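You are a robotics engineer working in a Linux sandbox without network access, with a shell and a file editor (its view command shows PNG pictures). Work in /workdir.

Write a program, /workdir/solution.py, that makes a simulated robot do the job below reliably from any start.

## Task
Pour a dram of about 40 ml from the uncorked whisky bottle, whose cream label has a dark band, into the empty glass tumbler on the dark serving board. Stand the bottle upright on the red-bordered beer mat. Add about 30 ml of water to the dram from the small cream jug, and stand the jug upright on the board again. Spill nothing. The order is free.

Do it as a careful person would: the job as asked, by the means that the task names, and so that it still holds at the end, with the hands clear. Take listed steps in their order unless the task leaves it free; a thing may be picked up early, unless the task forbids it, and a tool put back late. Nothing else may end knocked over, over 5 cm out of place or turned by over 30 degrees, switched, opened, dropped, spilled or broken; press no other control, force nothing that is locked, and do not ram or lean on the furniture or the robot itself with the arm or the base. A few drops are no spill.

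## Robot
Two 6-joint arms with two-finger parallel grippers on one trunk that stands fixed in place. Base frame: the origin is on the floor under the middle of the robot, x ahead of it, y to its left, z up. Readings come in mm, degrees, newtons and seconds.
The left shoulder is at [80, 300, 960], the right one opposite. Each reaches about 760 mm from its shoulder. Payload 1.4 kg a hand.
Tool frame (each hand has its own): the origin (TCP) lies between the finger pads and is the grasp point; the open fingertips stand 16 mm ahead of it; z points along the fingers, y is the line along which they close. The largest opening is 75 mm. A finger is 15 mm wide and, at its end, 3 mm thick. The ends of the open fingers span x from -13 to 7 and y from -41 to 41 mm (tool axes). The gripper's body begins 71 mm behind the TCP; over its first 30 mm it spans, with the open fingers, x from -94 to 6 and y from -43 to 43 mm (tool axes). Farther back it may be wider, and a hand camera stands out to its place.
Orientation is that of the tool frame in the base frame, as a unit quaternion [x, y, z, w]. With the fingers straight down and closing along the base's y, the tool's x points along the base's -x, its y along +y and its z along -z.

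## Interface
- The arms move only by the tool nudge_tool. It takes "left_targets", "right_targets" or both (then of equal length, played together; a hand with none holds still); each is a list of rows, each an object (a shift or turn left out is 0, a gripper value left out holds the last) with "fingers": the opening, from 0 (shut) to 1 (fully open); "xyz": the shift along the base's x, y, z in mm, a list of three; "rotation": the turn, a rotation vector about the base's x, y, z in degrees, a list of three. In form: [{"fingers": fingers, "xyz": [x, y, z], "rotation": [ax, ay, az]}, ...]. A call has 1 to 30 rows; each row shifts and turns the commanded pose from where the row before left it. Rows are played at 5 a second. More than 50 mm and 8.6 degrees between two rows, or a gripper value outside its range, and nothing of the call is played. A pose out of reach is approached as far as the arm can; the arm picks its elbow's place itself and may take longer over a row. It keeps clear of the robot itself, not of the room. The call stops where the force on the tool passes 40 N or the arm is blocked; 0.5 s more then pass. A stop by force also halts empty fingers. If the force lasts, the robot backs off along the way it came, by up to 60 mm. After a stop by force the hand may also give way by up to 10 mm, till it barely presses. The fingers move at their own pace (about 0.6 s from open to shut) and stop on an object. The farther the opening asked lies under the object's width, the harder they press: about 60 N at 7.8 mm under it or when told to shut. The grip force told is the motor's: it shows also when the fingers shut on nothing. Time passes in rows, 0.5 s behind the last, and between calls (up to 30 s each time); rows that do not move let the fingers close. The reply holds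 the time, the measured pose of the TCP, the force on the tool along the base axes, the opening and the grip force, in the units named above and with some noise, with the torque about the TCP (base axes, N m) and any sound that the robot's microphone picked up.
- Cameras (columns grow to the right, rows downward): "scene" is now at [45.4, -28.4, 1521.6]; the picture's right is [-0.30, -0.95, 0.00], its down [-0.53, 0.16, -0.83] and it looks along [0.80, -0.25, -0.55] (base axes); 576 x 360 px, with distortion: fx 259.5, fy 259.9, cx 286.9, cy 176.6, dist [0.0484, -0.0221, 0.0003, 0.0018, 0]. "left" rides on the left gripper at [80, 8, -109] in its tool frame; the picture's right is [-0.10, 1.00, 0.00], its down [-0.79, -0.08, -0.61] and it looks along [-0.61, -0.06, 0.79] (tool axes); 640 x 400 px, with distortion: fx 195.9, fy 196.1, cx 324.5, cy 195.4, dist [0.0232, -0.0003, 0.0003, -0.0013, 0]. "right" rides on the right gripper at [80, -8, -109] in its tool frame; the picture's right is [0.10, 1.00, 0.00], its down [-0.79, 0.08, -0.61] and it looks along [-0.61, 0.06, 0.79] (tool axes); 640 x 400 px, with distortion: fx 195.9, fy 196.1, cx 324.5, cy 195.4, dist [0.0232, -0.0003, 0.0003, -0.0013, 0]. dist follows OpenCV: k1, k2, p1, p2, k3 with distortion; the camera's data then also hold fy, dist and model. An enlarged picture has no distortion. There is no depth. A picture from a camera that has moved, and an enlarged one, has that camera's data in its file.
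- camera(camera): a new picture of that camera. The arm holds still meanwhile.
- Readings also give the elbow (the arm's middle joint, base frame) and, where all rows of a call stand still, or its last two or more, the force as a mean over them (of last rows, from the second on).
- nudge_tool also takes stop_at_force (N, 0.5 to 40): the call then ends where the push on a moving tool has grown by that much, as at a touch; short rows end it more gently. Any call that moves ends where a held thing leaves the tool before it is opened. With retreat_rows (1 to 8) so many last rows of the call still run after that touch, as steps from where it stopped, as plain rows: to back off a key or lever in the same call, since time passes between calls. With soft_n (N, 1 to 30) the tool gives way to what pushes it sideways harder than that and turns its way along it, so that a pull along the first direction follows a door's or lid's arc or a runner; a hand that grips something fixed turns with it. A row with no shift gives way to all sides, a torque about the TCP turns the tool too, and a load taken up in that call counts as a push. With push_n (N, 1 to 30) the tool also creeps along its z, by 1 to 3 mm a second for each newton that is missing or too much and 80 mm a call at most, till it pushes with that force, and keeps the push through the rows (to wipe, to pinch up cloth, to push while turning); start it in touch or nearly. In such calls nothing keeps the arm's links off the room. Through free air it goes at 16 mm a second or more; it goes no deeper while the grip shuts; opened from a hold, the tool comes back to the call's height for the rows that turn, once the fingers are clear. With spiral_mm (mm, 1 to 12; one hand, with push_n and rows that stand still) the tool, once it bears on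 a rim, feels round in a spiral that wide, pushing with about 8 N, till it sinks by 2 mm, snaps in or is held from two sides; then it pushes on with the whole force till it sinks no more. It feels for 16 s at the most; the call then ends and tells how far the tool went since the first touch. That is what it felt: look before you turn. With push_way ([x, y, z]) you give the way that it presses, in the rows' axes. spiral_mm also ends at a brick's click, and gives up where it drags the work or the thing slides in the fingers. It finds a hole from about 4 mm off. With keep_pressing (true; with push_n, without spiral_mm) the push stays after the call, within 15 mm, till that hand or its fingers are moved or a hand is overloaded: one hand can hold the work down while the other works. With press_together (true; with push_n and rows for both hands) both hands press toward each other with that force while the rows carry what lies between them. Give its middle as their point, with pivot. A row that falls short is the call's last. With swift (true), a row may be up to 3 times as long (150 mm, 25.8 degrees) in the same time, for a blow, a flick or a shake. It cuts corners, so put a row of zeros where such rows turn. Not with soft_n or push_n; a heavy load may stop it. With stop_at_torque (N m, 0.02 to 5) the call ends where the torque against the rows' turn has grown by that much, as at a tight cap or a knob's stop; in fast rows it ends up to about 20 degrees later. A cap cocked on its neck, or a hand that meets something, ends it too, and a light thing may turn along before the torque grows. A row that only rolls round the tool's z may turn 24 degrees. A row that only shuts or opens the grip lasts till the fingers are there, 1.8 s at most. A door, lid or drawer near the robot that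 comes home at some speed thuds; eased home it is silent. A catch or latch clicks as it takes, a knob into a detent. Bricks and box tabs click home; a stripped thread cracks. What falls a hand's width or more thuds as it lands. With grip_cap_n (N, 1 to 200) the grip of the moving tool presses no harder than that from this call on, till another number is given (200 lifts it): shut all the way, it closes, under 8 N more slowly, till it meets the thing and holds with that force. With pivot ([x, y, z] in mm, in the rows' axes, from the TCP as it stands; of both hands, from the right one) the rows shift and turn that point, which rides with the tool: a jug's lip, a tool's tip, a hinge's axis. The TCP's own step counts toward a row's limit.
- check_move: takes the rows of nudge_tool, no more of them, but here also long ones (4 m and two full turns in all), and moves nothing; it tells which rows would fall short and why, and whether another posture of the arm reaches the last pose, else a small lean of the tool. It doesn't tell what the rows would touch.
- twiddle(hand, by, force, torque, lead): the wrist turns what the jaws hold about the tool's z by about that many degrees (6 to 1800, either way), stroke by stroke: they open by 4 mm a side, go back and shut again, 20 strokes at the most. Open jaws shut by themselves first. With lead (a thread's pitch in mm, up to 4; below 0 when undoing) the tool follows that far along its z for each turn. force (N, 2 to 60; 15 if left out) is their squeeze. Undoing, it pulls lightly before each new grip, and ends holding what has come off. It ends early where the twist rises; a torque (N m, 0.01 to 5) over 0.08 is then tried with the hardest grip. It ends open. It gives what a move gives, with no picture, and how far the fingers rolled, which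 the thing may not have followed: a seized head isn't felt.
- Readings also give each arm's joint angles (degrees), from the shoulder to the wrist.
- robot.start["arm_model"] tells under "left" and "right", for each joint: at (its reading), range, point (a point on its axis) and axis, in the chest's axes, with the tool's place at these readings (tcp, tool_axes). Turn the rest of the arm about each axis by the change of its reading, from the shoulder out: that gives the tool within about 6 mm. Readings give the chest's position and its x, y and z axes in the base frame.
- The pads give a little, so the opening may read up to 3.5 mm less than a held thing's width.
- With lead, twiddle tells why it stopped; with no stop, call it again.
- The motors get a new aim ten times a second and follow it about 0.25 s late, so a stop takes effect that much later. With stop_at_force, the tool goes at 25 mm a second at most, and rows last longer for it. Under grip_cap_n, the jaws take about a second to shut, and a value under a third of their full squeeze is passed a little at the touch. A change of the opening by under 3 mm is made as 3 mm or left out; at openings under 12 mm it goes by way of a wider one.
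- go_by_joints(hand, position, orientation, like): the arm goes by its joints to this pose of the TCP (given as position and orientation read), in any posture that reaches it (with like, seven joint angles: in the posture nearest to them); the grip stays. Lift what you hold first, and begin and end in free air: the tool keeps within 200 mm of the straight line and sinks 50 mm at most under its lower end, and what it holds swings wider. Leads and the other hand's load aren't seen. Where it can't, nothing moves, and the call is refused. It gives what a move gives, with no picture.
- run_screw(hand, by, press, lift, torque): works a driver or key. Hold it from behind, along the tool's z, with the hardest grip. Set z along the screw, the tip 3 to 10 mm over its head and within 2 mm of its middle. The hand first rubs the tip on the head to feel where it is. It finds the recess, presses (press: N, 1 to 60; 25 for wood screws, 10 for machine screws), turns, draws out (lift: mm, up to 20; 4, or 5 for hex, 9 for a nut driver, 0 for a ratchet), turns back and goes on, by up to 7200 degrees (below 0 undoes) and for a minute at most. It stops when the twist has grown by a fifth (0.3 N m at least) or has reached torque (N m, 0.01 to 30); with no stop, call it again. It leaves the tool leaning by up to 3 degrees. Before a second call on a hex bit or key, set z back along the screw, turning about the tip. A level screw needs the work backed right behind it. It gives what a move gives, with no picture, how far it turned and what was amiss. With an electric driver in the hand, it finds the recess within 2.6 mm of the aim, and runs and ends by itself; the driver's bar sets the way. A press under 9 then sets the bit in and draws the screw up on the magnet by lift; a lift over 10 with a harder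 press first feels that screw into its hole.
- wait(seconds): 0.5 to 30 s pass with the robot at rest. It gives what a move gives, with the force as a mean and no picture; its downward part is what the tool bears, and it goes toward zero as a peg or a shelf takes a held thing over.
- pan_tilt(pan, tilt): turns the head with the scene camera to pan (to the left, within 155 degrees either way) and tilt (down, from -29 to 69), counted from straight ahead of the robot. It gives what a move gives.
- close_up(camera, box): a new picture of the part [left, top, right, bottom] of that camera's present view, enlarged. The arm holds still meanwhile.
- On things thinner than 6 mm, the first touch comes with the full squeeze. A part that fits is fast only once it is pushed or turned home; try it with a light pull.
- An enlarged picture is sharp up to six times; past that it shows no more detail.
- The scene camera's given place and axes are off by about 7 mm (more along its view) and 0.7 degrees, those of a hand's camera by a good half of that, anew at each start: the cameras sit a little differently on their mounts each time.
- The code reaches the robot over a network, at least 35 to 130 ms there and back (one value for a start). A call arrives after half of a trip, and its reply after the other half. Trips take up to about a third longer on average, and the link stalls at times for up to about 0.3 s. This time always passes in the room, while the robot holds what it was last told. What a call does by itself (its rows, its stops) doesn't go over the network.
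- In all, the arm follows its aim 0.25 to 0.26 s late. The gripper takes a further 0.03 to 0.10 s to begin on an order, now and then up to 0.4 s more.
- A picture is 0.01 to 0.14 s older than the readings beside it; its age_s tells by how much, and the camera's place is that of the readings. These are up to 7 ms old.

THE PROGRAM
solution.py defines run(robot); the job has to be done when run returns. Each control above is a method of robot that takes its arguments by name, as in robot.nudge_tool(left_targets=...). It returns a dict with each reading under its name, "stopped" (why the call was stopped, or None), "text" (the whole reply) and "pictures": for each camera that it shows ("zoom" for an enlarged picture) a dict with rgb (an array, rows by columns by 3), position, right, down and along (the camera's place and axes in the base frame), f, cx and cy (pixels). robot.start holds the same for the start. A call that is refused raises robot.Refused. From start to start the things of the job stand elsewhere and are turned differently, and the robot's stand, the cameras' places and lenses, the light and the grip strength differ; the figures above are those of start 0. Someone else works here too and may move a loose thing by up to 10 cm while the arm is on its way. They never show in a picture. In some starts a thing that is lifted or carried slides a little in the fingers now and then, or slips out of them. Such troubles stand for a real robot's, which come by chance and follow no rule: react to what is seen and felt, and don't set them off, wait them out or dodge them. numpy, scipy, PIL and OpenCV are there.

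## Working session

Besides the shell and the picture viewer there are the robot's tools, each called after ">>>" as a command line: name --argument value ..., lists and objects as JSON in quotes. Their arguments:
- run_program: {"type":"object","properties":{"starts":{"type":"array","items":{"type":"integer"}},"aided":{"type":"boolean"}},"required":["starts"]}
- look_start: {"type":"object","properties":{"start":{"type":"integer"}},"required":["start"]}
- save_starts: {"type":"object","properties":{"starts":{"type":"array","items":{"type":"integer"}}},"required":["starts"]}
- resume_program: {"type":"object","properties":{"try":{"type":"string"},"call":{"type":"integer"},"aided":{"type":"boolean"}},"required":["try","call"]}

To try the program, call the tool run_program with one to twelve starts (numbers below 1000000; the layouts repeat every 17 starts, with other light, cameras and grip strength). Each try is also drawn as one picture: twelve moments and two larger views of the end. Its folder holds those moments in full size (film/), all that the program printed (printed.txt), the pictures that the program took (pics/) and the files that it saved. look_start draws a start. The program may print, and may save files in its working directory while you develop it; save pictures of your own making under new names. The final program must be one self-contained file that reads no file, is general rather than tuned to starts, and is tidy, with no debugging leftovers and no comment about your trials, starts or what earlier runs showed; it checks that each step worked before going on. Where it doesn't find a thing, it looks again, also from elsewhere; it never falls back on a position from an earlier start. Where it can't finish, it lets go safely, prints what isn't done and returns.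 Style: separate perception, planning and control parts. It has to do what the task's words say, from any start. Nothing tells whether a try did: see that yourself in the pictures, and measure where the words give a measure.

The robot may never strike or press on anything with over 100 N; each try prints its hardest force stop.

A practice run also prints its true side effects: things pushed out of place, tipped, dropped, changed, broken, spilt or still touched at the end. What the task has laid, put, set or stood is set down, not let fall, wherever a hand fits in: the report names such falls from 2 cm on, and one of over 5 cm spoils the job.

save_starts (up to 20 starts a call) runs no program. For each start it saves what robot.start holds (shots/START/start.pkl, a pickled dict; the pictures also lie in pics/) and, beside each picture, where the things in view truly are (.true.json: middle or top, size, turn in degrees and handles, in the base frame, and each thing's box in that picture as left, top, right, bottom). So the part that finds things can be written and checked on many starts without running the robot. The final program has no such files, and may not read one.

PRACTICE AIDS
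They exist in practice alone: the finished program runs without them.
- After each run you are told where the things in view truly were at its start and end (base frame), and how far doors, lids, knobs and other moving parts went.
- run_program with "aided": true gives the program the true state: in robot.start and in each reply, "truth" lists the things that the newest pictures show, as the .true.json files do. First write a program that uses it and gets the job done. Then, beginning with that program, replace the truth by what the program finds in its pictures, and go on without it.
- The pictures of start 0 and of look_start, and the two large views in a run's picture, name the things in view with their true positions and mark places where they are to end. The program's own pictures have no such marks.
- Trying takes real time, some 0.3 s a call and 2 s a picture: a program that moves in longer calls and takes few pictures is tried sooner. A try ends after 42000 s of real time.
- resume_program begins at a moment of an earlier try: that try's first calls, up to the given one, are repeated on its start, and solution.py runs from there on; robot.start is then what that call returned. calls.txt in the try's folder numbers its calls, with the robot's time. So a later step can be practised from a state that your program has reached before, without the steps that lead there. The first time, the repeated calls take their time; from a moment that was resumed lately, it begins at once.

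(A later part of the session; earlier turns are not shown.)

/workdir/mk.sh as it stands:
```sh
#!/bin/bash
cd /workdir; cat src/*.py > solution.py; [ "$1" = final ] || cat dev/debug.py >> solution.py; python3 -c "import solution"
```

```bash
cd /workdir; grep -v ' follow [a-z]* 1 ' runs/014_start2/trace.txt | grep -v 'search\|route' | cut -c1-150 | sed 's/  */ /g' | sed -n '8,135p'
```

```text
 10 9.4 > pick_up
 11 17.5 follow left 15 [ 554.3 199.8 1037.1] miss [ 0.3 -1.4 1.5 -0.1 0.1 -0.1] bias [-0.1 -0.2 -0. 0.5 0.1 -0.1] w 0.00 o 75.00
 12 17.5 locate left [ 5.7 6.6 -0.9 1. 0.5 -0.1] err [ 1.8 0.1 0.2 2.4 -2.7 -6.3 10.1 8.4 -2.6 0.1] w/ None dt 0.19
 13 17.5 fit bottle [-2.1 -0.1 0. 0. 0. 0. ] score 0.47 [('l', 0.47, 0.72)] dt 0.07
 14 20.0 follow left 6 [ 590.5 190.1 1030.1] miss [-0.1 1.2 -0.6 0.3 0. 0. ] bias [-0. -0.2 0. 0.5 0. 0.1] w 0.00 o 75.00
 15 20.0 locate left [ 1.2 -0.7 -0.4 -0.1 0.1 -0.1] err [ 1.8 0.1 0.1 2.5 -2.9 -6.3 11.2 8.1 -3.1 0.1] w/ None dt 0.15
 16 20.0 fit bottle [ 1. -1. 0. 0. 0. 0.] score 0.53 [('l', 0.53, 0.48)] dt 0.06
 17 22.9 follow left 8 [ 634.5 178.4 1022.3] miss [-0.3 -0.1 1.5 -0.1 -0.6 -0.1] bias [-0.1 -0.3 0.4 -0.1 -0. 0.1] w 0.00 o 75.00
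 18 24.3 follow left 2 [ 634.5 178.4 1022.3] miss [ 0.5 -0. 0.8 0.1 -0.1 0.1] bias [-0.1 -0.3 0.3 -0.1 0.1 0.2] w 0.00 o 75.00
 19 24.3 > grip
 21 27.2 follow left 5 [ 635.2 178.8 1027.7] miss [ 0.1 1.2 -5.6 0.1 0.7 0.2] bias [-0.1 -0.3 0.3 -0.1 0.1 0.2] w 5.50 o 64.50
 22 30.4 follow left 11 [ 635.2 178.8 1082.7] miss [ 1.6 -0.4 -7.3 -0. 0.9 -0.1] bias [-0.1 0.3 0.1 0.1 -0.1 0.1] w 5.50 o 64.50
 23 32.0 follow left 3 [ 635.2 178.8 1082.7] miss [ 0.9 -0.2 0.6 0.1 -0.3 0.3] bias [-0.2 0.3 0.1 -0.6 0.3 0.2] w 5.77 o 64.50
 24 32.0 locate left [ 0.4 0.5 2. -0.1 -0.3 0.2] err [ 1.8 0.1 0.1 2.5 -2.7 -6.4 11.1 8.2 -3.2 0.1] w/ bottle dt 0.06
 27 32.0 fit bottle [ 0.8 -0.9 0.7 -0.1 0.5 -1.7] score 0.57 [('s', 0.6, 0.78), ('l', 0.51, 0.25), ('r', 0.52, 0.16)] dt 0.21
 27 32.0 > pour
 27 32.0 pour 246.00 0 [45.8 24.2 20.7 17.4 17.1 16.7 16.3] dt 0.01
 27 32.0 watch [ 432.6 -67.3 1051.5] h30 p22 dt 0.52
 28 37.4 follow right 16 [ 432.6 -67.3 1051.5] miss [-0. 0.5 2.5 0. -0.4 0. ] bias [ 0.1 -0.1 -0.2 0.2 -0.2 0.1] w 0.00 o 75.00
 29 37.4 locate right [-1.8 4. -0.3 -0.2 -0.1 -0.3] err [ 0.2 0.6 0.1 -1.7 -0.1 0.3 -2.7 4.4 -1.3 0.1] w/ None dt 0.24
 30 43.4 follow left 23 [ 612.8 131.5 1027.4] miss [-0.4 1. 3.7 -0.8 0.1 -0.1] bias [-0.1 -0.2 0. -0.2 0.1 -0.4] w 5.77 o 64.50
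 32 43.4 fit tumbler [-0. 0.5 0. 0. 0. 0. ] score 0.56 [('r', 0.55, 1.0), ('s', 0.57, 0.89)] dt 0.16
 33 43.4 locate left [-0.5 0.2 5.4 -0.3 -0.5 -0.2] err [ 1.7 -0.2 0.2 2.2 -2.8 -6.5 11.1 8.9 -1.1 0.1] w/ bottle dt 0.13
 36 43.4 fit bottle [ 2.3 2.8 -1.6 1.2 -0. -0.9] score 0.56 [('s', 0.61, 0.75), ('l', 0.29, 0.28), ('r', 0.58, 0.75)] dt 0.28
 37 46.2 follow left 4 [ 612.2 129.5 1021.2] miss [-0.1 0.9 0.8 0.1 0. -0.3] bias [ 0. -0.4 0.2 -0.1 -0.3 -0.3] w 5.77 o 64.50
 66 63.2 locate left [-0.2 0.5 -0.3 -0. 0.1 -0.3] err [ 1.8 -0.2 0.3 2.2 -3.1 -6.6 11.1 10. -0.6 0.1] w/ bottle dt 0.11
 69 63.2 fit bottle [-0.5 -2. -2.3 -0.8 -1.1 0.8] score 0.51 [('s', 0.63, 0.8), ('l', 0.16, 0.31), ('r', 0.54, 0.6)] dt 0.30
 70 65.3 follow left 2 [ 613.9 136.6 1024.9] miss [ 1.7 -0.4 -0.9 -0.3 -0.2 0.3] bias [-0.3 0.7 -0.1 -0.6 0.4 -0.3] w 5.77 o 64.50
 99 82.4 locate left [-0.2 -0.5 -0.6 0. 0. 0.1] err [ 1.7 -0.1 0.3 2.2 -3. -6.6 11. 9.2 -1.1 0.1] w/ bottle dt 0.10
102 82.4 fit bottle [-0.6 1.2 2.3 -0.3 -1.6 0.3] score 0.48 [('s', 0.62, 0.83), ('l', 0.22, 0.28), ('r', 0.42, 0.65)] dt 0.27
103 84.6 follow left 3 [ 614.3 136.1 1044.7] miss [ 0.7 0.6 -2.1 0.3 0.1 0.1] bias [ 0. 0.4 0.1 -0.4 -0. -0.2] w 5.77 o 64.50
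150 108.7 follow left 3 [ 614.3 136.1 1045.5] miss [-1.2 1.1 8. -0.3 -1. 0.1] bias [-0.1 -0.3 -0. -0.9 0.1 0.1] w 5.77 o 64.50
154 113.7 follow left 12 [ 611.8 130.6 1021.4] miss [-0.9 -0.6 -6.6 0.4 0.8 -0.2] bias [-0.2 -0. 0.2 -0.7 0. 0.1] w 5.77 o 64.50
155 115.1 follow left 2 [ 611. 130. 1024.8] miss [ 1.3 -0.7 -0.4 -0.1 -0.1 0. ] bias [-0.2 0.3 -0.1 -0.8 0. 0.1] w 5.77 o 64.50
155 115.1 > stand
155 115.1 stand [506.8 275.3 905. ] y-100 l0.0 dt 0.00
156 121.1 follow left 24 [ 509.5 278.2 1087.5] miss [-0.6 0.4 2.5 0.1 -0.3 0.5] bias [-0.4 -0. -0.2 -0.7 0.6 0.1] w 5.77 o 64.50
157 121.1 locate left [ 3.8 -5.6 -3.4 -0.1 0. -0.3] err [ 1.5 -0.2 1. 1.5 -3. -6.7 15.8 5.5 -1.6 0.1] w/ bottle dt 0.15
160 121.1 fit bottle [-3. 5.3 2.7 -1.9 0.1 -0.5] score 0.52 [('s', 0.61, 0.79), ('l', 0.2, 0.27), ('r', 0.56, 0.45)] dt 0.22
160 121.1 > set_down
161 125.1 follow left 12 [ 512.3 269.1 1032.7] miss [-0.4 1.5 0.8 0. -0.2 -0.3] bias [-0. -0.1 -0.1 -0.8 0. 0.3] w 5.77 o 64.50
162 126.4 follow left 2 [ 512.3 269.1 1032.7] miss [ 0.3 -0.1 0. 0.2 0. 0.2] bias [-0.2 -0.1 -0.1 -0.7 0.4 0.4] w 5.77 o 64.50
163 128.2 follow left 6 [ 512.3 269.1 1024.7] miss [-1.3 0.4 0.5 -0.1 0.1 -0.1] bias [-0.2 -0.1 -0.1 -0.7 0.4 0.4] w 5.77 o 64.50
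164 130.8 follow left 8 [ 512.3 269.1 1023.2] miss [ 0. -0.4 1.1 -0.7 0.1 0.2] bias [-0.2 -0.2 0.1 -0.4 0.2 0.3] w 0.00 o 64.50
164 130.8 > release
167 136.0 follow left 12 [ 430.5 283.6 1038.6] miss [ 1.4 0.7 0.9 -0.5 0. 0.3] bias [ 0. -0. 0. -0.2 0.1 -0.2] w 0.00 o 75.00
167 136.0 > look_round
168 139.6 follow left 12 [ 300. 360. 1080.] miss [-1.1 -0.8 -1.4 -0.3 0.4 -0.1] bias [ 0. 0. 0.2 -0. -0. -0.1] w 0.00 o 75.00
169 143.9 follow right 16 [ 300. -360. 1080.] miss [ 0.7 0. -3. 0.2 0.4 0.1] bias [ 0.1 0.2 0.1 -0. -0.1 0.1] w 0.00 o 75.00
174 143.9 locate left [-3.7 8. 1.2 0.8 0.1 0.1] err [ 1.4 -0.1 0.6 1.7 -2.2 -6.6 12.1 11.4 -1.7 0.1] w/ None dt 0.23
175 143.9 locate right [ 1.1 0.1 1.3 -0.1 0. -0.2] err [ 0.2 0.6 0.2 -1.8 -0.2 0.5 -1.7 4.6 0.3 0.1] w/ None dt 0.27
175 143.9 take right [ 576.5 -144. 995.5] h-41 p30 d 126 dt 3.85
175 143.9 > pick_up
176 156.3 follow right 18 [ 520.6 -96.1 1038. ] miss [-1.5 -2.4 1.6 0. 0.1 -0. ] bias [ 0. -0.4 0.7 -0.1 -0. 0. ] w 0.00 o 75.00
177 156.3 locate right [ 1.5 2.6 2.5 0. -0.8 0.3] err [ 0.7 0.5 -0.1 -2.2 -0.7 0.4 -0.3 3.9 -0.6 0.1] w/ None dt 0.20
178 156.3 fit jug [ 0.2 -0.1 0. 0. 0. -0.7] score 0.67 [('r', 0.67, 1.0)] dt 0.09
179 159.1 follow right 7 [ 547.4 -118.4 1018. ] miss [ 0.3 0.3 0.4 -0. -0. -0.1] bias [ 0. -0.2 0.3 0.2 -0.1 0.1] w 0.00 o 75.00
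180 159.1 locate right [ 0.1 -0. 0.3 0.1 -0. 0.1] err [ 0.7 0.4 -0.1 -2.3 -0.6 0.2 -0.3 3.2 -0.7 0.1] w/ None dt 0.17
181 159.1 fit jug [ 0.5 -0. 0. 0. 0. 2.5] score 0.52 [('r', 0.52, 1.0)] dt 0.09
182 162.0 follow right 8 [ 577.2 -144.1 995.5] miss [ 1.2 1.1 -1.1 -0.1 0. 0.1] bias [ 0.1 0.1 0. 0.1 -0.1 0. ] w 0.00 o 75.00
183 163.3 follow right 2 [ 577.2 -144.1 995.5] miss [-0.4 -0.4 -3.9 -0.1 0.5 -0.1] bias [-0. 0.4 0. 0.4 0. 0.2] w 0.00 o 75.00
184 164.7 follow right 2 [ 577.2 -144.1 995.5] miss [ 1.2 0.1 -0.4 0.1 -0.3 0. ] bias [ 0. 0.3 0.4 -0.3 0. 0.1] w 0.00 o 75.00
185 164.7 > grip
187 167.9 follow right 6 [ 578.2 -144.5 1000.1] miss [-2.6 -1. -0.5 -0.4 0.9 0.4] bias [ 0. 0.3 0.4 -0.3 0. 0.1] w 2.50 o 61.30
188 170.8 follow right 10 [ 578.2 -144.5 1055.1] miss [-1.7 -1. 1.4 0.2 0.2 0.1] bias [-0.1 -0.1 0.7 -0.1 0.3 0.1] w 2.50 o 61.30
189 170.8 locate right [ 0.2 0.9 -0.5 0.1 -0.2 -0. ] err [ 0.7 0.4 -0.1 -2.4 -0.7 0.3 -0.4 3.6 -1.4 0.1] w/ jug dt 0.14
192 170.8 fit jug [ 0.7 0.6 0.3 -0.9 -1.1 -3.2] score 0.50 [('s', 0.46, 0.09), ('l', -0.28, 0.07), ('r', 0.51, 0.68)] dt 0.17
192 170.8 > pour
192 170.8 pour 186.00 0 [65.4 48.5 37.7 35.2 38.1 40.9 45.1] dt 0.03
192 170.8 watch [ 450.9 70.1 1051.6] h-42 p22 dt 0.51
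193 176.5 follow left 17 [ 450.9 70.1 1051.6] miss [-0.7 -0.7 -0.7 0.3 0.1 0.1] bias [-0.2 0.1 0.1 0.2 0.3 -0.2] w 0.00 o 75.00
194 176.5 locate left [-1.6 -2.1 -6.2 0.6 0.4 -0.1] err [ 1.5 0.5 0.7 1.8 -2.2 -6.2 9.6 8.9 -2.6 0.1] w/ None dt 0.22
196 187.3 follow right 44 [ 601.1 -1.7 1095.1] miss [-1.6 -0.2 0.6 -0.3 0.5 -0.2] bias [ 0.1 -0.3 0.4 0.7 -0.2 0. ] w 2.74 o 61.20
198 187.3 fit tumbler [0.4 0.4 0. 0. 0. 0. ] score 0.56 [('l', 0.49, 1.0), ('s', 0.63, 1.0)] dt 0.15
199 187.3 locate right [-1.9 -1.6 -0.1 -0.4 1.2 -0.2] err [ 0.9 0.3 -0.2 -1.2 -1. 0.5 0.2 1.8 2.2 0.1] w/ jug dt 0.14
202 187.3 fit jug [ 0.6 2.1 -1.8 -1. 1.5 0.3] score 0.53 [('s', 0.66, 0.61), ('l', 0.71, 0.37), ('r', 0.36, 0.7)] dt 0.21
203 190.0 follow right 4 [ 599.4 -4.3 1086. ] miss [ 1.7 0.4 -5. -0.3 0.6 0.1] bias [-0. 0.3 -0.1 1.2 -0.1 0. ] w 2.74 o 61.20
204 191.3 follow right 2 [ 599.4 -4.3 1086. ] miss [ 2. 0.3 -4.9 0.1 0.2 -0.1] bias [-0. 0.7 0. 0.7 -0.1 0.2] w 2.74 o 61.20
205 192.7 follow right 2 [ 599.4 -4.3 1086. ] miss [-0.7 -1.3 -0.6 -0.3 0.2 -0.1] bias [-0. 0.6 0.1 1.1 -0.2 0. ] w 2.74 o 61.20
278 229.5 follow right 3 [ 598. -4.4 1071.5] miss [ 1.1 1.3 -4.3 -0.2 0.4 0. ] bias [-0. 0.4 -0.2 0.6 0.1 -0.1] w 2.74 o 61.20
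282 234.5 follow right 12 [ 599.4 -4.3 1086. ] miss [-1.5 -0.3 4.3 0.2 -0.3 0.2] bias [-0.1 -0. -0.1 0.6 0.3 -0. ] w 2.74 o 61.20
283 235.9 follow right 2 [ 597.9 -4.6 1100.2] miss [ 0.4 -0.3 -4. 0.2 0. -0.2] bias [-0.1 -0. 0.6 -0.4 0.2 0.2] w 2.74 o 61.20
283 235.9 > stand
283 235.9 stand [ 563.3 -148.2 931. ] y132 l0.0 dt 0.06
285 243.7 follow right 30 [ 563.3 -148.4 1056.8] miss [ 1.3 -0.1 1.2 -0.2 -0. -0.2] bias [-0.1 0.2 0.1 -0. -0.1 0.1] w 2.74 o 61.20
286 243.7 locate right [-0.4 3.9 -1.8 0.4 -0.1 0.2] err [ 1. 0.3 -0.1 -1.5 -0.8 0.7 -0.3 3.7 0.2 0.1] w/ jug dt 0.17
289 243.7 fit jug [-1.8 -1.5 1.6 -0.3 -0. 0.6] score 0.46 [('s', 0.3, 0.15), ('l', 0.63, 0.43), ('r', 0.43, 0.68)] dt 0.22
289 243.7 > set_down
290 247.7 follow right 12 [ 565.1 -147.2 1003.2] miss [-0.9 0.3 3.8 -0.1 -0.3 0.4] bias [-0.1 -0.1 0. 0.2 0. -0.2] w 2.74 o 61.20
291 249.1 follow right 2 [ 565.1 -147.2 1003.2] miss [-0.7 0.1 -1.6 -0. 0. -0.2] bias [-0.1 -0.1 0.3 -0. -0.2 -0.1] w 2.74 o 61.20
292 250.4 follow right 2 [ 565.1 -147.2 1003.2] miss [-0.4 0.9 -1.6 -0. 0.3 0.3] bias [-0. 0. 0.3 0.1 0.1 -0.1] w 2.74 o 61.20
293 251.8 follow right 2 [ 565.1 -147.2 1003.2] miss [ 0.4 0.1 0.4 0.1 -0.1 0.1] bias [-0.1 0. 0.3 -0. 0.3 -0.2] w 2.74 o 61.20
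294 253.5 follow right 6 [ 565.1 -147.2 995.2] miss [-0.4 1.6 1.9 0.2 -0.4 0.1] bias [-0.1 0. 0.3 -0. 0.3 -0.2] w 2.74 o 61.20
295 256.1 follow right 8 [ 565.1 -147.2 993.7] miss [-0.8 -0.2 1.9 0.2 0.2 -0.3] bias [-0.1 0.2 0.3 -0.1 0.1 -0.1] w 0.00 o 61.20
295 256.1 > release
298 261.4 follow right 12 [ 491.3 -156.5 1038.5] miss [-0.1 0.7 2.9 0.1 -0.4 0.3] bias [ 0.1 0.1 0.3 -0.4 0.1 -0.1] w 0.00 o 75.00
298 261.4 > look_round
299 265.3 follow right 14 [ 300. -360. 1080.] miss [-1.6 -0.3 -0.6 0.1 0.3 -0.2] bias [-0. 0.1 0.4 -0.1 -0. -0. ] w 0.00 o 75.00
300 269.6 follow left 16 [ 300. 360. 1080.] miss [ 0.3 -0.4 1.7 -0.1 -0.3 -0.2] bias [-0.1 0.1 -0.2 0.4 0.1 0. ] w 0.00 o 75.00
305 269.6 locate left [ 2.4 1.6 2.1 -0.3 -0.4 0.2] err [ 1.7 0.7 0.7 1.2 -2.6 -6.4 9.3 9.9 -0.6 0.1] w/ None dt 0.29
306 269.6 locate right [ 0.1 -0.4 -0.7 0.7 0. -0.3] err [ 0.9 0.5 -0. -1.6 -0.3 1.2 -0.8 2.3 -0.1 0.1] w/ None dt 0.31
```

```bash
cd /workdir && wc -l src/* dev/debug.py v.py lay.py && cat mk.sh && cat src/a0_head.py src/a1_arm.py src/b_shapes.py
```

```text
  134 src/a0_head.py
   67 src/a1_arm.py
  138 src/b_shapes.py
  201 src/c2_world.py
  231 src/c_view.py
  179 src/d_eyes.py
  249 src/e_plan.py
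  111 src/f_control.py
  104 src/g_job.py
   72 dev/debug.py
 1486 totalwc: v.py: No such file or directory
wc: lay.py: No such file or directory
```

```bash
cd /workdir && cat src/c_view.py src/c2_world.py
```

```text
# ======================================================================================
# Perception: pictures, and fitting outlines to them
# ======================================================================================

class View:
    """A picture with its camera; the camera's pose has x right, y down and z ahead."""

    def __init__(self, rgb, camera, focal, centre, dist=None):
        self.rgb, self.camera, self.dist = np.asarray(rgb), camera, dist
        self.focal, self.centre = np.asarray(focal, float), np.asarray(centre, float)
        self.size = np.array(self.rgb.shape[1::-1])
        self.free = np.ones(self.rgb.shape[:2], np.float32)
        self.screens = None     # gives, for a thing's name, the obstacles that may hide it
        self._edges = {}

    @classmethod
    def of(cls, picture):
        axes = np.stack([picture[k] for k in ("right", "down", "along")], 1)
        dist = np.array(picture["dist"], float) if "dist" in picture else None
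        return cls(picture["rgb"], pose(picture["position"], turn(turn_of(axes))),
                   (picture["f"], picture.get("fy", picture["f"])),
                   (picture["cx"], picture["cy"]), dist)

    @property
    def eye(self):
        return place_of(self.camera)

    def pixels(self, local):
        """Pixels of points in the camera's own frame."""
        depth = np.maximum(local[..., 2], 1.0)
        x, y = local[..., 0] / depth, local[..., 1] / depth
        if self.dist is not None:
            k1, k2, p1, p2 = self.dist[:4].tolist()
            x, y = np.clip(x, -3, 3), np.clip(y, -3, 3)
            r2 = np.minimum(x * x + y * y, 4.0)
            gain = 1 + k1 * r2 + k2 * r2 * r2
            x, y = (x * gain + 2 * p1 * x * y + p2 * (r2 + 2 * x * x),
                    y * gain + 2 * p2 * x * y + p1 * (r2 + 2 * y * y))
        (fx, fy), (cx, cy) = self.focal.tolist(), self.centre.tolist()
        return np.stack([fx * x + cx, fy * y + cy], -1)

    def project(self, points):
        return self.pixels((np.asarray(points, float) - self.eye) @ axes_of(self.camera))

    def rays(self, pixels):
        flat = (np.asarray(pixels, float) - self.centre) / self.focal
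        if self.dist is not None:
            flat = cv2.undistortPoints(flat.reshape(-1, 1, 2), np.eye(3),
                                       self.dist).reshape(flat.shape)
        ahead = np.concatenate([flat, np.ones_like(flat[..., :1])], -1)
        return unit(ahead) @ axes_of(self.camera).T

    def edges(self, blur):
        """Edge directions as doubled angles (two channels), evened out for contrast."""
        if not self._edges:
            shade = cv2.GaussianBlur(np.log(self.rgb.astype(np.float32) + 14), (0, 0), 0.8)
            gx = cv2.Scharr(shade, -1, 1, 0, scale=1 / 32)
            gy = cv2.Scharr(shade, -1, 0, 1, scale=1 / 32)
            xx, yy, xy = (gx * gx).sum(2), (gy * gy).sum(2), (gx * gy).sum(2)
            weight = self.free / (xx + yy + 0.06 ** 2)
            self._edges[0] = np.dstack([(xx - yy) * weight, 2 * xy * weight])
        blur = round(1.5 ** round(np.log(max(blur, 0.7)) / np.log(1.5)), 2)
        if blur not in self._edges:
            self._edges[blur] = cv2.GaussianBlur(self._edges[0], (0, 0), blur)
        return self._edges[blur]

    def match(self, outline, poses, blur_mm=0.0):
        """How well each point of an outline lies on an edge (-1 to 1), for each of the poses."""
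        seen = (inverse(self.camera) @ poses.reshape(-1, 4, 4)).astype(np.float32)
        points, ways = outline[:, :3].astype(np.float32), outline[:, 3:].astype(np.float32)
        edges = self.edges(blur_mm * self.focal[0] / np.median(length(carry(seen[0], points))))
        scores = []
        for part in np.array_split(seen, 1 + len(seen) // 500):
            spin = np.swapaxes(axes_of(part), 1, 2)
            local = points @ spin + place_of(part)[:, None]
            at = self.pixels(local)
            du, dv = np.moveaxis(self.pixels(local + ways @ spin) - at, -1, 0)
            found = sample(edges, at)
            scores.append((found[..., 0] * (dv * dv - du * du) - found[..., 1] * 2 * du * dv)
                          / (du * du + dv * dv + 1e-6))
        return np.vstack(scores)


def sample(image, pixels):
    return cv2.remap(image, np.clip(pixels, -9, 9000).astype(np.float32), None, cv2.INTER_LINEAR)


def outline_in(view, name, at):
    return KINDS[name].outline(carry(inverse(at), view.eye))


def shown_outline(view, name, at):
    """The part of a thing's outline that the view can show, and its share of the whole."""
    outline = outline_in(view, name, at)
    points = carry(at, outline[:, :3])
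    shown = sample(view.free, view.project(points)[None])[0] > 0.99
    if view.screens and shown.any():
        shown[shown] = ~view.screens(name).hide(view.eye, points[shown])
    return outline[shown], shown.mean()


def climb(score, spread, rounds=14, count=240):
    """Maximise score(candidates, width) about zero by the cross-entropy method.

    width falls from 1 towards 0 as the search narrows.
    """
    random = np.random.default_rng(1)
    spread = np.asarray(spread, float)
    middle, cover = np.zeros(len(spread)), np.eye(len(spread))
    for k in range(rounds):
        tries = random.multivariate_normal(middle, cover, count * (3 if k == 0 else 1))
        tries[0] = middle
        best = tries[np.argsort(-score(tries * spread, 0.7 ** k))[:count // 10]]
        cover = 0.25 * cover + 0.75 * (best - middle).T @ (best - middle) / len(best)
        middle = best.mean(0)
    return middle * spread


@dataclass
class Fit:
    pose: np.ndarray
    score: float        # how well the shown edges match, up to 1
    share: float        # of the outline that is shown, summed over the views


def fit(views, name, guess, spread, pull=0.002):
    """The pose near guess at which a thing fits the views best.

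    spread gives the expected error: three shifts, and three turns about the thing's middle.
    """
    spread = np.asarray(spread, float)
    about = carry(guess, KINDS[name].height / 2 * UP)
    found = np.zeros(6)
    for part in (1.0, 0.2):
        shown = [(v, *shown_outline(v, name, nudged(guess, found, about))) for v in views]
        shown = [entry for entry in shown if entry[2] > 0.08]
        if not shown:
            return Fit(guess, 0.0, 0.0)

        def agreement(steps, blur):
            poses = nudged(guess, found + steps, about)
            return np.hstack([v.match(o, poses, blur) for v, o, _ in shown]).mean(1)

        def score(steps, width):
            far = (((found + steps) / np.maximum(spread, 1e-6)) ** 2).sum(1)
            return agreement(steps, 0.4 * width * part * spread[:3].max()) - pull * far

        found = found + climb(score, spread * part, rounds=10)
    return Fit(nudged(guess, found, about), agreement(np.zeros(6), 0.3)[0],
               sum(entry[2] for entry in shown))


def search(view, name, places, yaws=(0.0,), grid=5.0):
    """The best fit of a standing thing among grid places."""
    cells = np.unique(np.floor(places[:, :2] / 60), axis=0, return_inverse=True)[1].ravel()
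    leads = []
    for cell in range(cells.max() + 1):
        here = places[cells == cell]
        best = []
        for yaw in yaws:
            outline = outline_in(view, name, standing(here.mean(0), yaw))[::2]
            poses = standing(here, yaw)
            scores = view.match(outline, poses, 0.35 * grid).mean(1)
            best.append((scores.max(), poses[scores.argmax()]))
        leads.append(max(best, key=lambda lead: lead[0]))
    leads.sort(key=lambda lead: -lead[0])
    spread = (0.6 * grid, 0.6 * grid, 0, 0, 0, 0.5 * (yaws[1] - yaws[0]) if len(yaws) > 1 else 0)
    fits = [fit([view], name, lead, spread) for _, lead in leads[:4]]
    return max(fits, key=lambda f: f.score * np.sqrt(f.share))


def stitch(tiles):
    """One view made of several that were taken from the same place."""
    first = tiles[0]
    frame = np.array([(0, 0), (1, 0), (1, 1), (0, 1)], np.float32)
    corners = np.array([first.project(t.eye + 500 * t.rays(frame * t.size)) for t in tiles])
    origin = np.floor(corners.min((0, 1)))
    size = tuple((corners.max((0, 1)) - origin).astype(int).tolist())
    total = 0.0
    for tile, quad in zip(tiles, corners - origin):
        feather = np.outer(*(np.bartlett(n + 2)[1:-1] for n in tile.size[::-1]))[..., None]
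        layer = np.dstack([tile.rgb * feather, feather]).astype(np.float32)
        warp = cv2.getPerspectiveTransform((frame * tile.size).astype(np.float32),
                                           quad.astype(np.float32))
        total = total + cv2.warpPerspective(layer, warp, size)
    rgb = total[..., :3] / np.maximum(total[..., 3:], 1e-9)
    return View(rgb, first.camera, first.focal, first.centre - origin)


def grid_on(frame, x_span, y_span, z, step=5.0):
    """Places on a level grid laid out in the frame of a standing thing."""
    x, y = np.meshgrid(np.arange(*x_span, step), np.arange(*y_span, step))
    places = carry(frame, np.stack([x.ravel(), y.ravel(), 0 * x.ravel()], 1))
    places[:, 2] = z
    return places


def square_up(view, room_yaw, span):
    """The turn of the camera that makes the room's straight edges level or plumb.

    Gives the turn (a rotation vector) and its information matrix, in degrees.
    """
    grey = (np.sqrt(view.rgb.mean(2) / 255) * 255).astype(np.uint8)
    found = cv2.createLineSegmentDetector(cv2.LSD_REFINE_STD, 0.8, 0.6, 1.2).detect(grey)[0]
    if found is None:
        return np.zeros(3), np.zeros((3, 3))
    ends = found.reshape(-1, 2, 2)
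    size = length(ends[:, 0] - ends[:, 1])
    keep = (size > 15) & (sample(view.free, ends.mean(1)[None])[0] > 0.5)
    if keep.sum() < 12:
        return np.zeros(3), np.zeros((3, 3))
    rays, size = view.rays(ends[keep]), size[keep]
    normals = unit(np.cross(rays[:, 0], rays[:, 1]))
    room = turn(room_yaw * UP)
    lever = np.sqrt(1.001 - (unit(rays.sum(1)) @ room) ** 2)
    steps = [np.arange(-s, s + 0.1, 1.25) if s > 1 else [0.0] for s in span]
    tries = turn(np.stack(np.meshgrid(*steps), -1).reshape(-1, 3))
    misses = (np.abs(normals @ np.swapaxes(tries, 1, 2) @ room) / lever).min(2)
    spin = tries[(np.exp(-(misses / 0.022) ** 2) @ np.minimum(size, 100)).argmax()]
    noise, each = 0.35 / size + 0.002, np.arange(len(size))
    for _ in range(12):
        turned = normals @ spin.T
        misses = turned @ room / lever
        axis = np.abs(misses).argmin(1)
        miss = misses[each, axis]
        slope = np.radians(np.cross(turned, room.T[axis])) / lever[each, axis][:, None]
        weighted = slope.T / (noise * (1 + (miss / (2 * noise)) ** 2)) ** 2
        spin = turn(-np.linalg.solve(weighted @ slope + 0.03 * np.eye(3), weighted @ miss)) @ spin
    return turn_of(spin), weighted @ slope


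# ======================================================================================
# Perception: what is known about the hands and the room
# ======================================================================================
# Moving bodies are covered by balls: rows of x, y, z and radius.

def moved_balls(p, balls):
    centres = carry(p, balls[:, :3])
    return np.concatenate([centres, np.broadcast_to(balls[:, 3:], centres[..., :1].shape)], -1)


def gripper_balls(opening):
    slices = ((14, -3, 3), (7, -9, 3), (0, -16, 4.5), (-7, -23, 6), (-14, -27, 7.5),
              (-22, -31, 10), (-32, -37, 14), (-44, -48, 19), (-58, -66, 24))
    fingers = [(x, side * (opening + thick) / 2, z, thick / 2)
               for z, top, thick in slices for side in (1, -1)
               for x in np.linspace(top + thick / 2, 7 - thick / 2, 3)]
    body = [(x, y, -86, 20) for x in (-76, -44, -12) for y in (-32, 0, 32)]
    motor = [(-44, 0, z, 35) for z in (-120, -150, -180)]
    camera = [(80, 0, -109, 22), (50, 0, -115, 13), (20, 0, -115, 13)]
    return np.array(fingers + body + motor + camera)


def arm_balls(chain, joints):
    frames = chain.frames(joints)
    forearm = np.array([(0, 0, 0, 50)] + [(x, 0, 55, 38) for x in np.linspace(45, 245, 5)])
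    wrist = np.array([(74, 0, 55, 36), (35, 0, 35, 34)], float)
    return np.concatenate([moved_balls(frames[..., 2, :, :], forearm),
                           moved_balls(frames[..., 3, :, :], wrist)], -2)


def handle_and_spout():
    core = stroke([(-r, 0, z) for r, z in JUG_HANDLE], 6)[:, :3]
    spout = [(34, 0, 82.5, 4.5), (30, 7, 82, 5), (30, -7, 82, 5), (29, 0, 76, 5)]
    return np.vstack([np.c_[core, np.full(len(core), JUG_HANDLE_RADIUS + 0.5)], spout])


def vessel_balls(name):
    radii, heights = np.transpose({"bottle": BOTTLE, "jug": JUG}[name])
    levels = np.linspace(radii[0], heights[-1] - radii[-1], int(heights[-1] / 17))
    balls = [(0, 0, z, np.interp(z, heights, radii)) for z in levels]
    for z, size in ((9, 9), (heights[-1] - 3, 3)):
        around = compass(np.arange(0, 360, 36.0)) * (np.interp(z, heights, radii) - size + 1)
        balls += [(x, y, z, size) for x, y, _ in around]
    return np.vstack([balls, handle_and_spout()]) if name == "jug" else np.array(balls)


STEPPED = {"bottle": ((32.5, 190), (22, 215), (15, 274)), "dasher": ((21, 70), (14, 104), (4, 124))}


@dataclass
class Obstacles:
    frame: np.ndarray = field(default_factory=pose)     # that the boxes are given in
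    boxes: list = field(default_factory=list)           # low and high corners
    posts: list = field(default_factory=list)           # x, y, z of the top, radius
    balls: list = field(default_factory=list)

    def distance(self, points):
        flat = points.reshape(-1, 3)
        nearest = np.full(len(flat), 1000.0)
        local = carry(inverse(self.frame), flat)
        for low, high in self.boxes:
            nearest = np.minimum(nearest, np.maximum(low - local, local - high).max(1))
        for x, y, top, radius in self.posts:
            out, over = np.hypot(flat[:, 0] - x, flat[:, 1] - y) - radius, flat[:, 2] - top
            nearest = np.minimum(nearest, np.where(np.minimum(out, over) > 0, np.hypot(out, over),
                                                   np.maximum(out, over)))
        for balls in self.balls:
            for part in np.array_split(np.arange(len(flat)), 1 + len(flat) // 20000):
                gaps = cdist(flat[part], balls[:, :3]) - balls[:, 3]
                nearest[part] = np.minimum(nearest[part], gaps.min(1))
        return nearest.reshape(points.shape[:-1])

    def clearance(self, balls):
        return (self.distance(balls[..., :3]) - balls[..., 3]).min(-1)

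    def sight_gap(self, eye, points):
        """How near the lines of sight to the points pass by an obstacle."""
        along = np.linspace(0.08, 0.95, 50)[:, None, None] ** 1.7
        return self.distance(points + along * (eye - points)).min(0)

    def hide(self, eye, points):
        return self.sight_gap(eye, points) < 3.0


class Hand:
    """What is known about one hand: its readings, their error, and what it holds.

    The error is a Kalman filter's estimate of six joint offsets, a shift of the whole arm and
    the share by which the arm sags more under a load than the readings tell.
    """

    def __init__(self, side, reply):
        self.side = side
        root = np.add(reply["chest position"], (60, 300 if side == "left" else -300, 0))
        self.chain = Chain(root)
        self.error = np.r_[np.zeros(9), 0.1]
        self.cover = np.diag([0.9, 0.6, 0.9, 2.0, 1.7, 2.8, 7.0, 7.0, 5.0, 0.06]) ** 2
        self.joints = self.opening = None
        self.mount = None       # the camera's pose in the tool frame
        self.held = None        # the name of what it holds
        self.grip = None        # the pose of that in the tool frame
        self.weight = 0.0       # the part of its weight that the hand bears
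        self.read(reply)

    def read(self, reply):
        axes = Rotation.from_quat(reply[self.side + "_orientation"]).as_matrix()
        joints = self.chain.joints(pose(reply[self.side + "_position"], axes))
        if self.joints is not None:
            self.doubt(length(joints - self.joints) / 40)
        self.joints, self.opening = joints, reply[self.side + "_opening"]

    def doubt(self, amount):
        drift = np.array([0.1, 0.1, 0.1, 0.25, 0.3, 0.3, 1, 1, 1, 0])
        self.cover = self.cover + amount * np.diag(drift ** 2)

    def sag(self, joints):
        """The joints' give under one newton of the load."""
        if not self.held:
            return np.zeros_like(joints)
        middle = carry(self.grip, 0.4 * KINDS[self.held].height * UP)
        levers = np.degrees(self.chain.jacobian(joints, middle)[..., 2, :]) / 1000
        return -np.degrees(levers / STIFFNESS)

    @property
    def flex(self):
        return self.error[9]

    @property
    def pose(self):
        joints = self.joints + self.error[:6] + self.flex * self.weight * self.sag(self.joints)
        return shifted(self.chain.hand(joints), self.error[6:9])

    def joints_for(self, poses):
        """The readings at which the empty hand truly has these poses."""
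        return self.chain.joints(shifted(poses, -self.error[6:9])) - self.error[:6]

    def _slope(self):
        jacobian = self.chain.jacobian(self.joints + self.error[:6], place_of(self.mount))
        return np.c_[jacobian, np.eye(6)[:, :3], jacobian @ self.sag(self.joints) * self.weight]

    def camera_spread(self):
        slope = self._slope()
        return np.sqrt(np.diag(slope @ self.cover @ slope.T))

    def correct(self, change, information):
        """Take in a measured shift and turn of the camera."""
        slope = self._slope()
        self.cover = inverse(inverse(self.cover) + slope.T @ information @ slope)
        self.error = self.error + self.cover @ slope.T @ information @ change

    def balls(self, poses, opening=None, held=None, grip=None):
        """Balls on the arm, the hand and its load; as they are now, unless told otherwise."""
        if opening is None:
            opening, held, grip = self.opening, self.held, self.grip
        carried = gripper_balls(opening)
        if held:
            carried = np.vstack([carried, moved_balls(grip, vessel_balls(held))])
        return np.concatenate([moved_balls(poses, carried),
                               arm_balls(self.chain, self.chain.joints(poses))], -2)


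class World:
    """The hands, and the poses of the things that stand about."""

    def __init__(self, reply):
        self.hands = {side: Hand(side, reply) for side in ("left", "right")}
        self.things = {}
        self.room_yaw = 0.0

    def pose_of(self, name):
        for hand in self.hands.values():
            if hand.held == name:
                return hand.pose @ hand.grip
        if name not in self.things:
            raise Trouble(f"the {name} was not found")
        return self.things[name]

    def obstacles(self, *without):
        """Everything in the way, but for the named things, hands or "furniture"."""
        found = Obstacles()
        if "furniture" not in without and "board" in self.things:
            x, y, z = np.multiply(BOARD_SIZE, (0.5, 0.5, 1))
            found.frame = self.things["board"]
            found.boxes = [((-x, -y, -50), (x, y, z)),                      # board
                           ((-x - 55, -2000, -900), (900, 2000, 0)),        # counter
                           ((x + 35, -2000, 0), (900, 2000, 2000)),         # back bar
                           ((-x, -2000, 0), (900, -y - 10, 130))]           # row of glasses
        for name, at in self.things.items():
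            if name not in without + ("board", "mat"):
                steps = STEPPED.get(name, [(KINDS[name].radius, KINDS[name].height)])
                found.posts += [(*carry(at, top * UP), radius) for radius, top in steps]
                if name == "jug":
                    found.balls.append(moved_balls(at, handle_and_spout()))
        for side, hand in self.hands.items():
            if side not in without:
                found.balls.append(hand.balls(hand.pose, hand.opening))
            if hand.held and hand.held not in without:
                found.balls.append(moved_balls(hand.pose @ hand.grip, vessel_balls(hand.held)))
        return found
```

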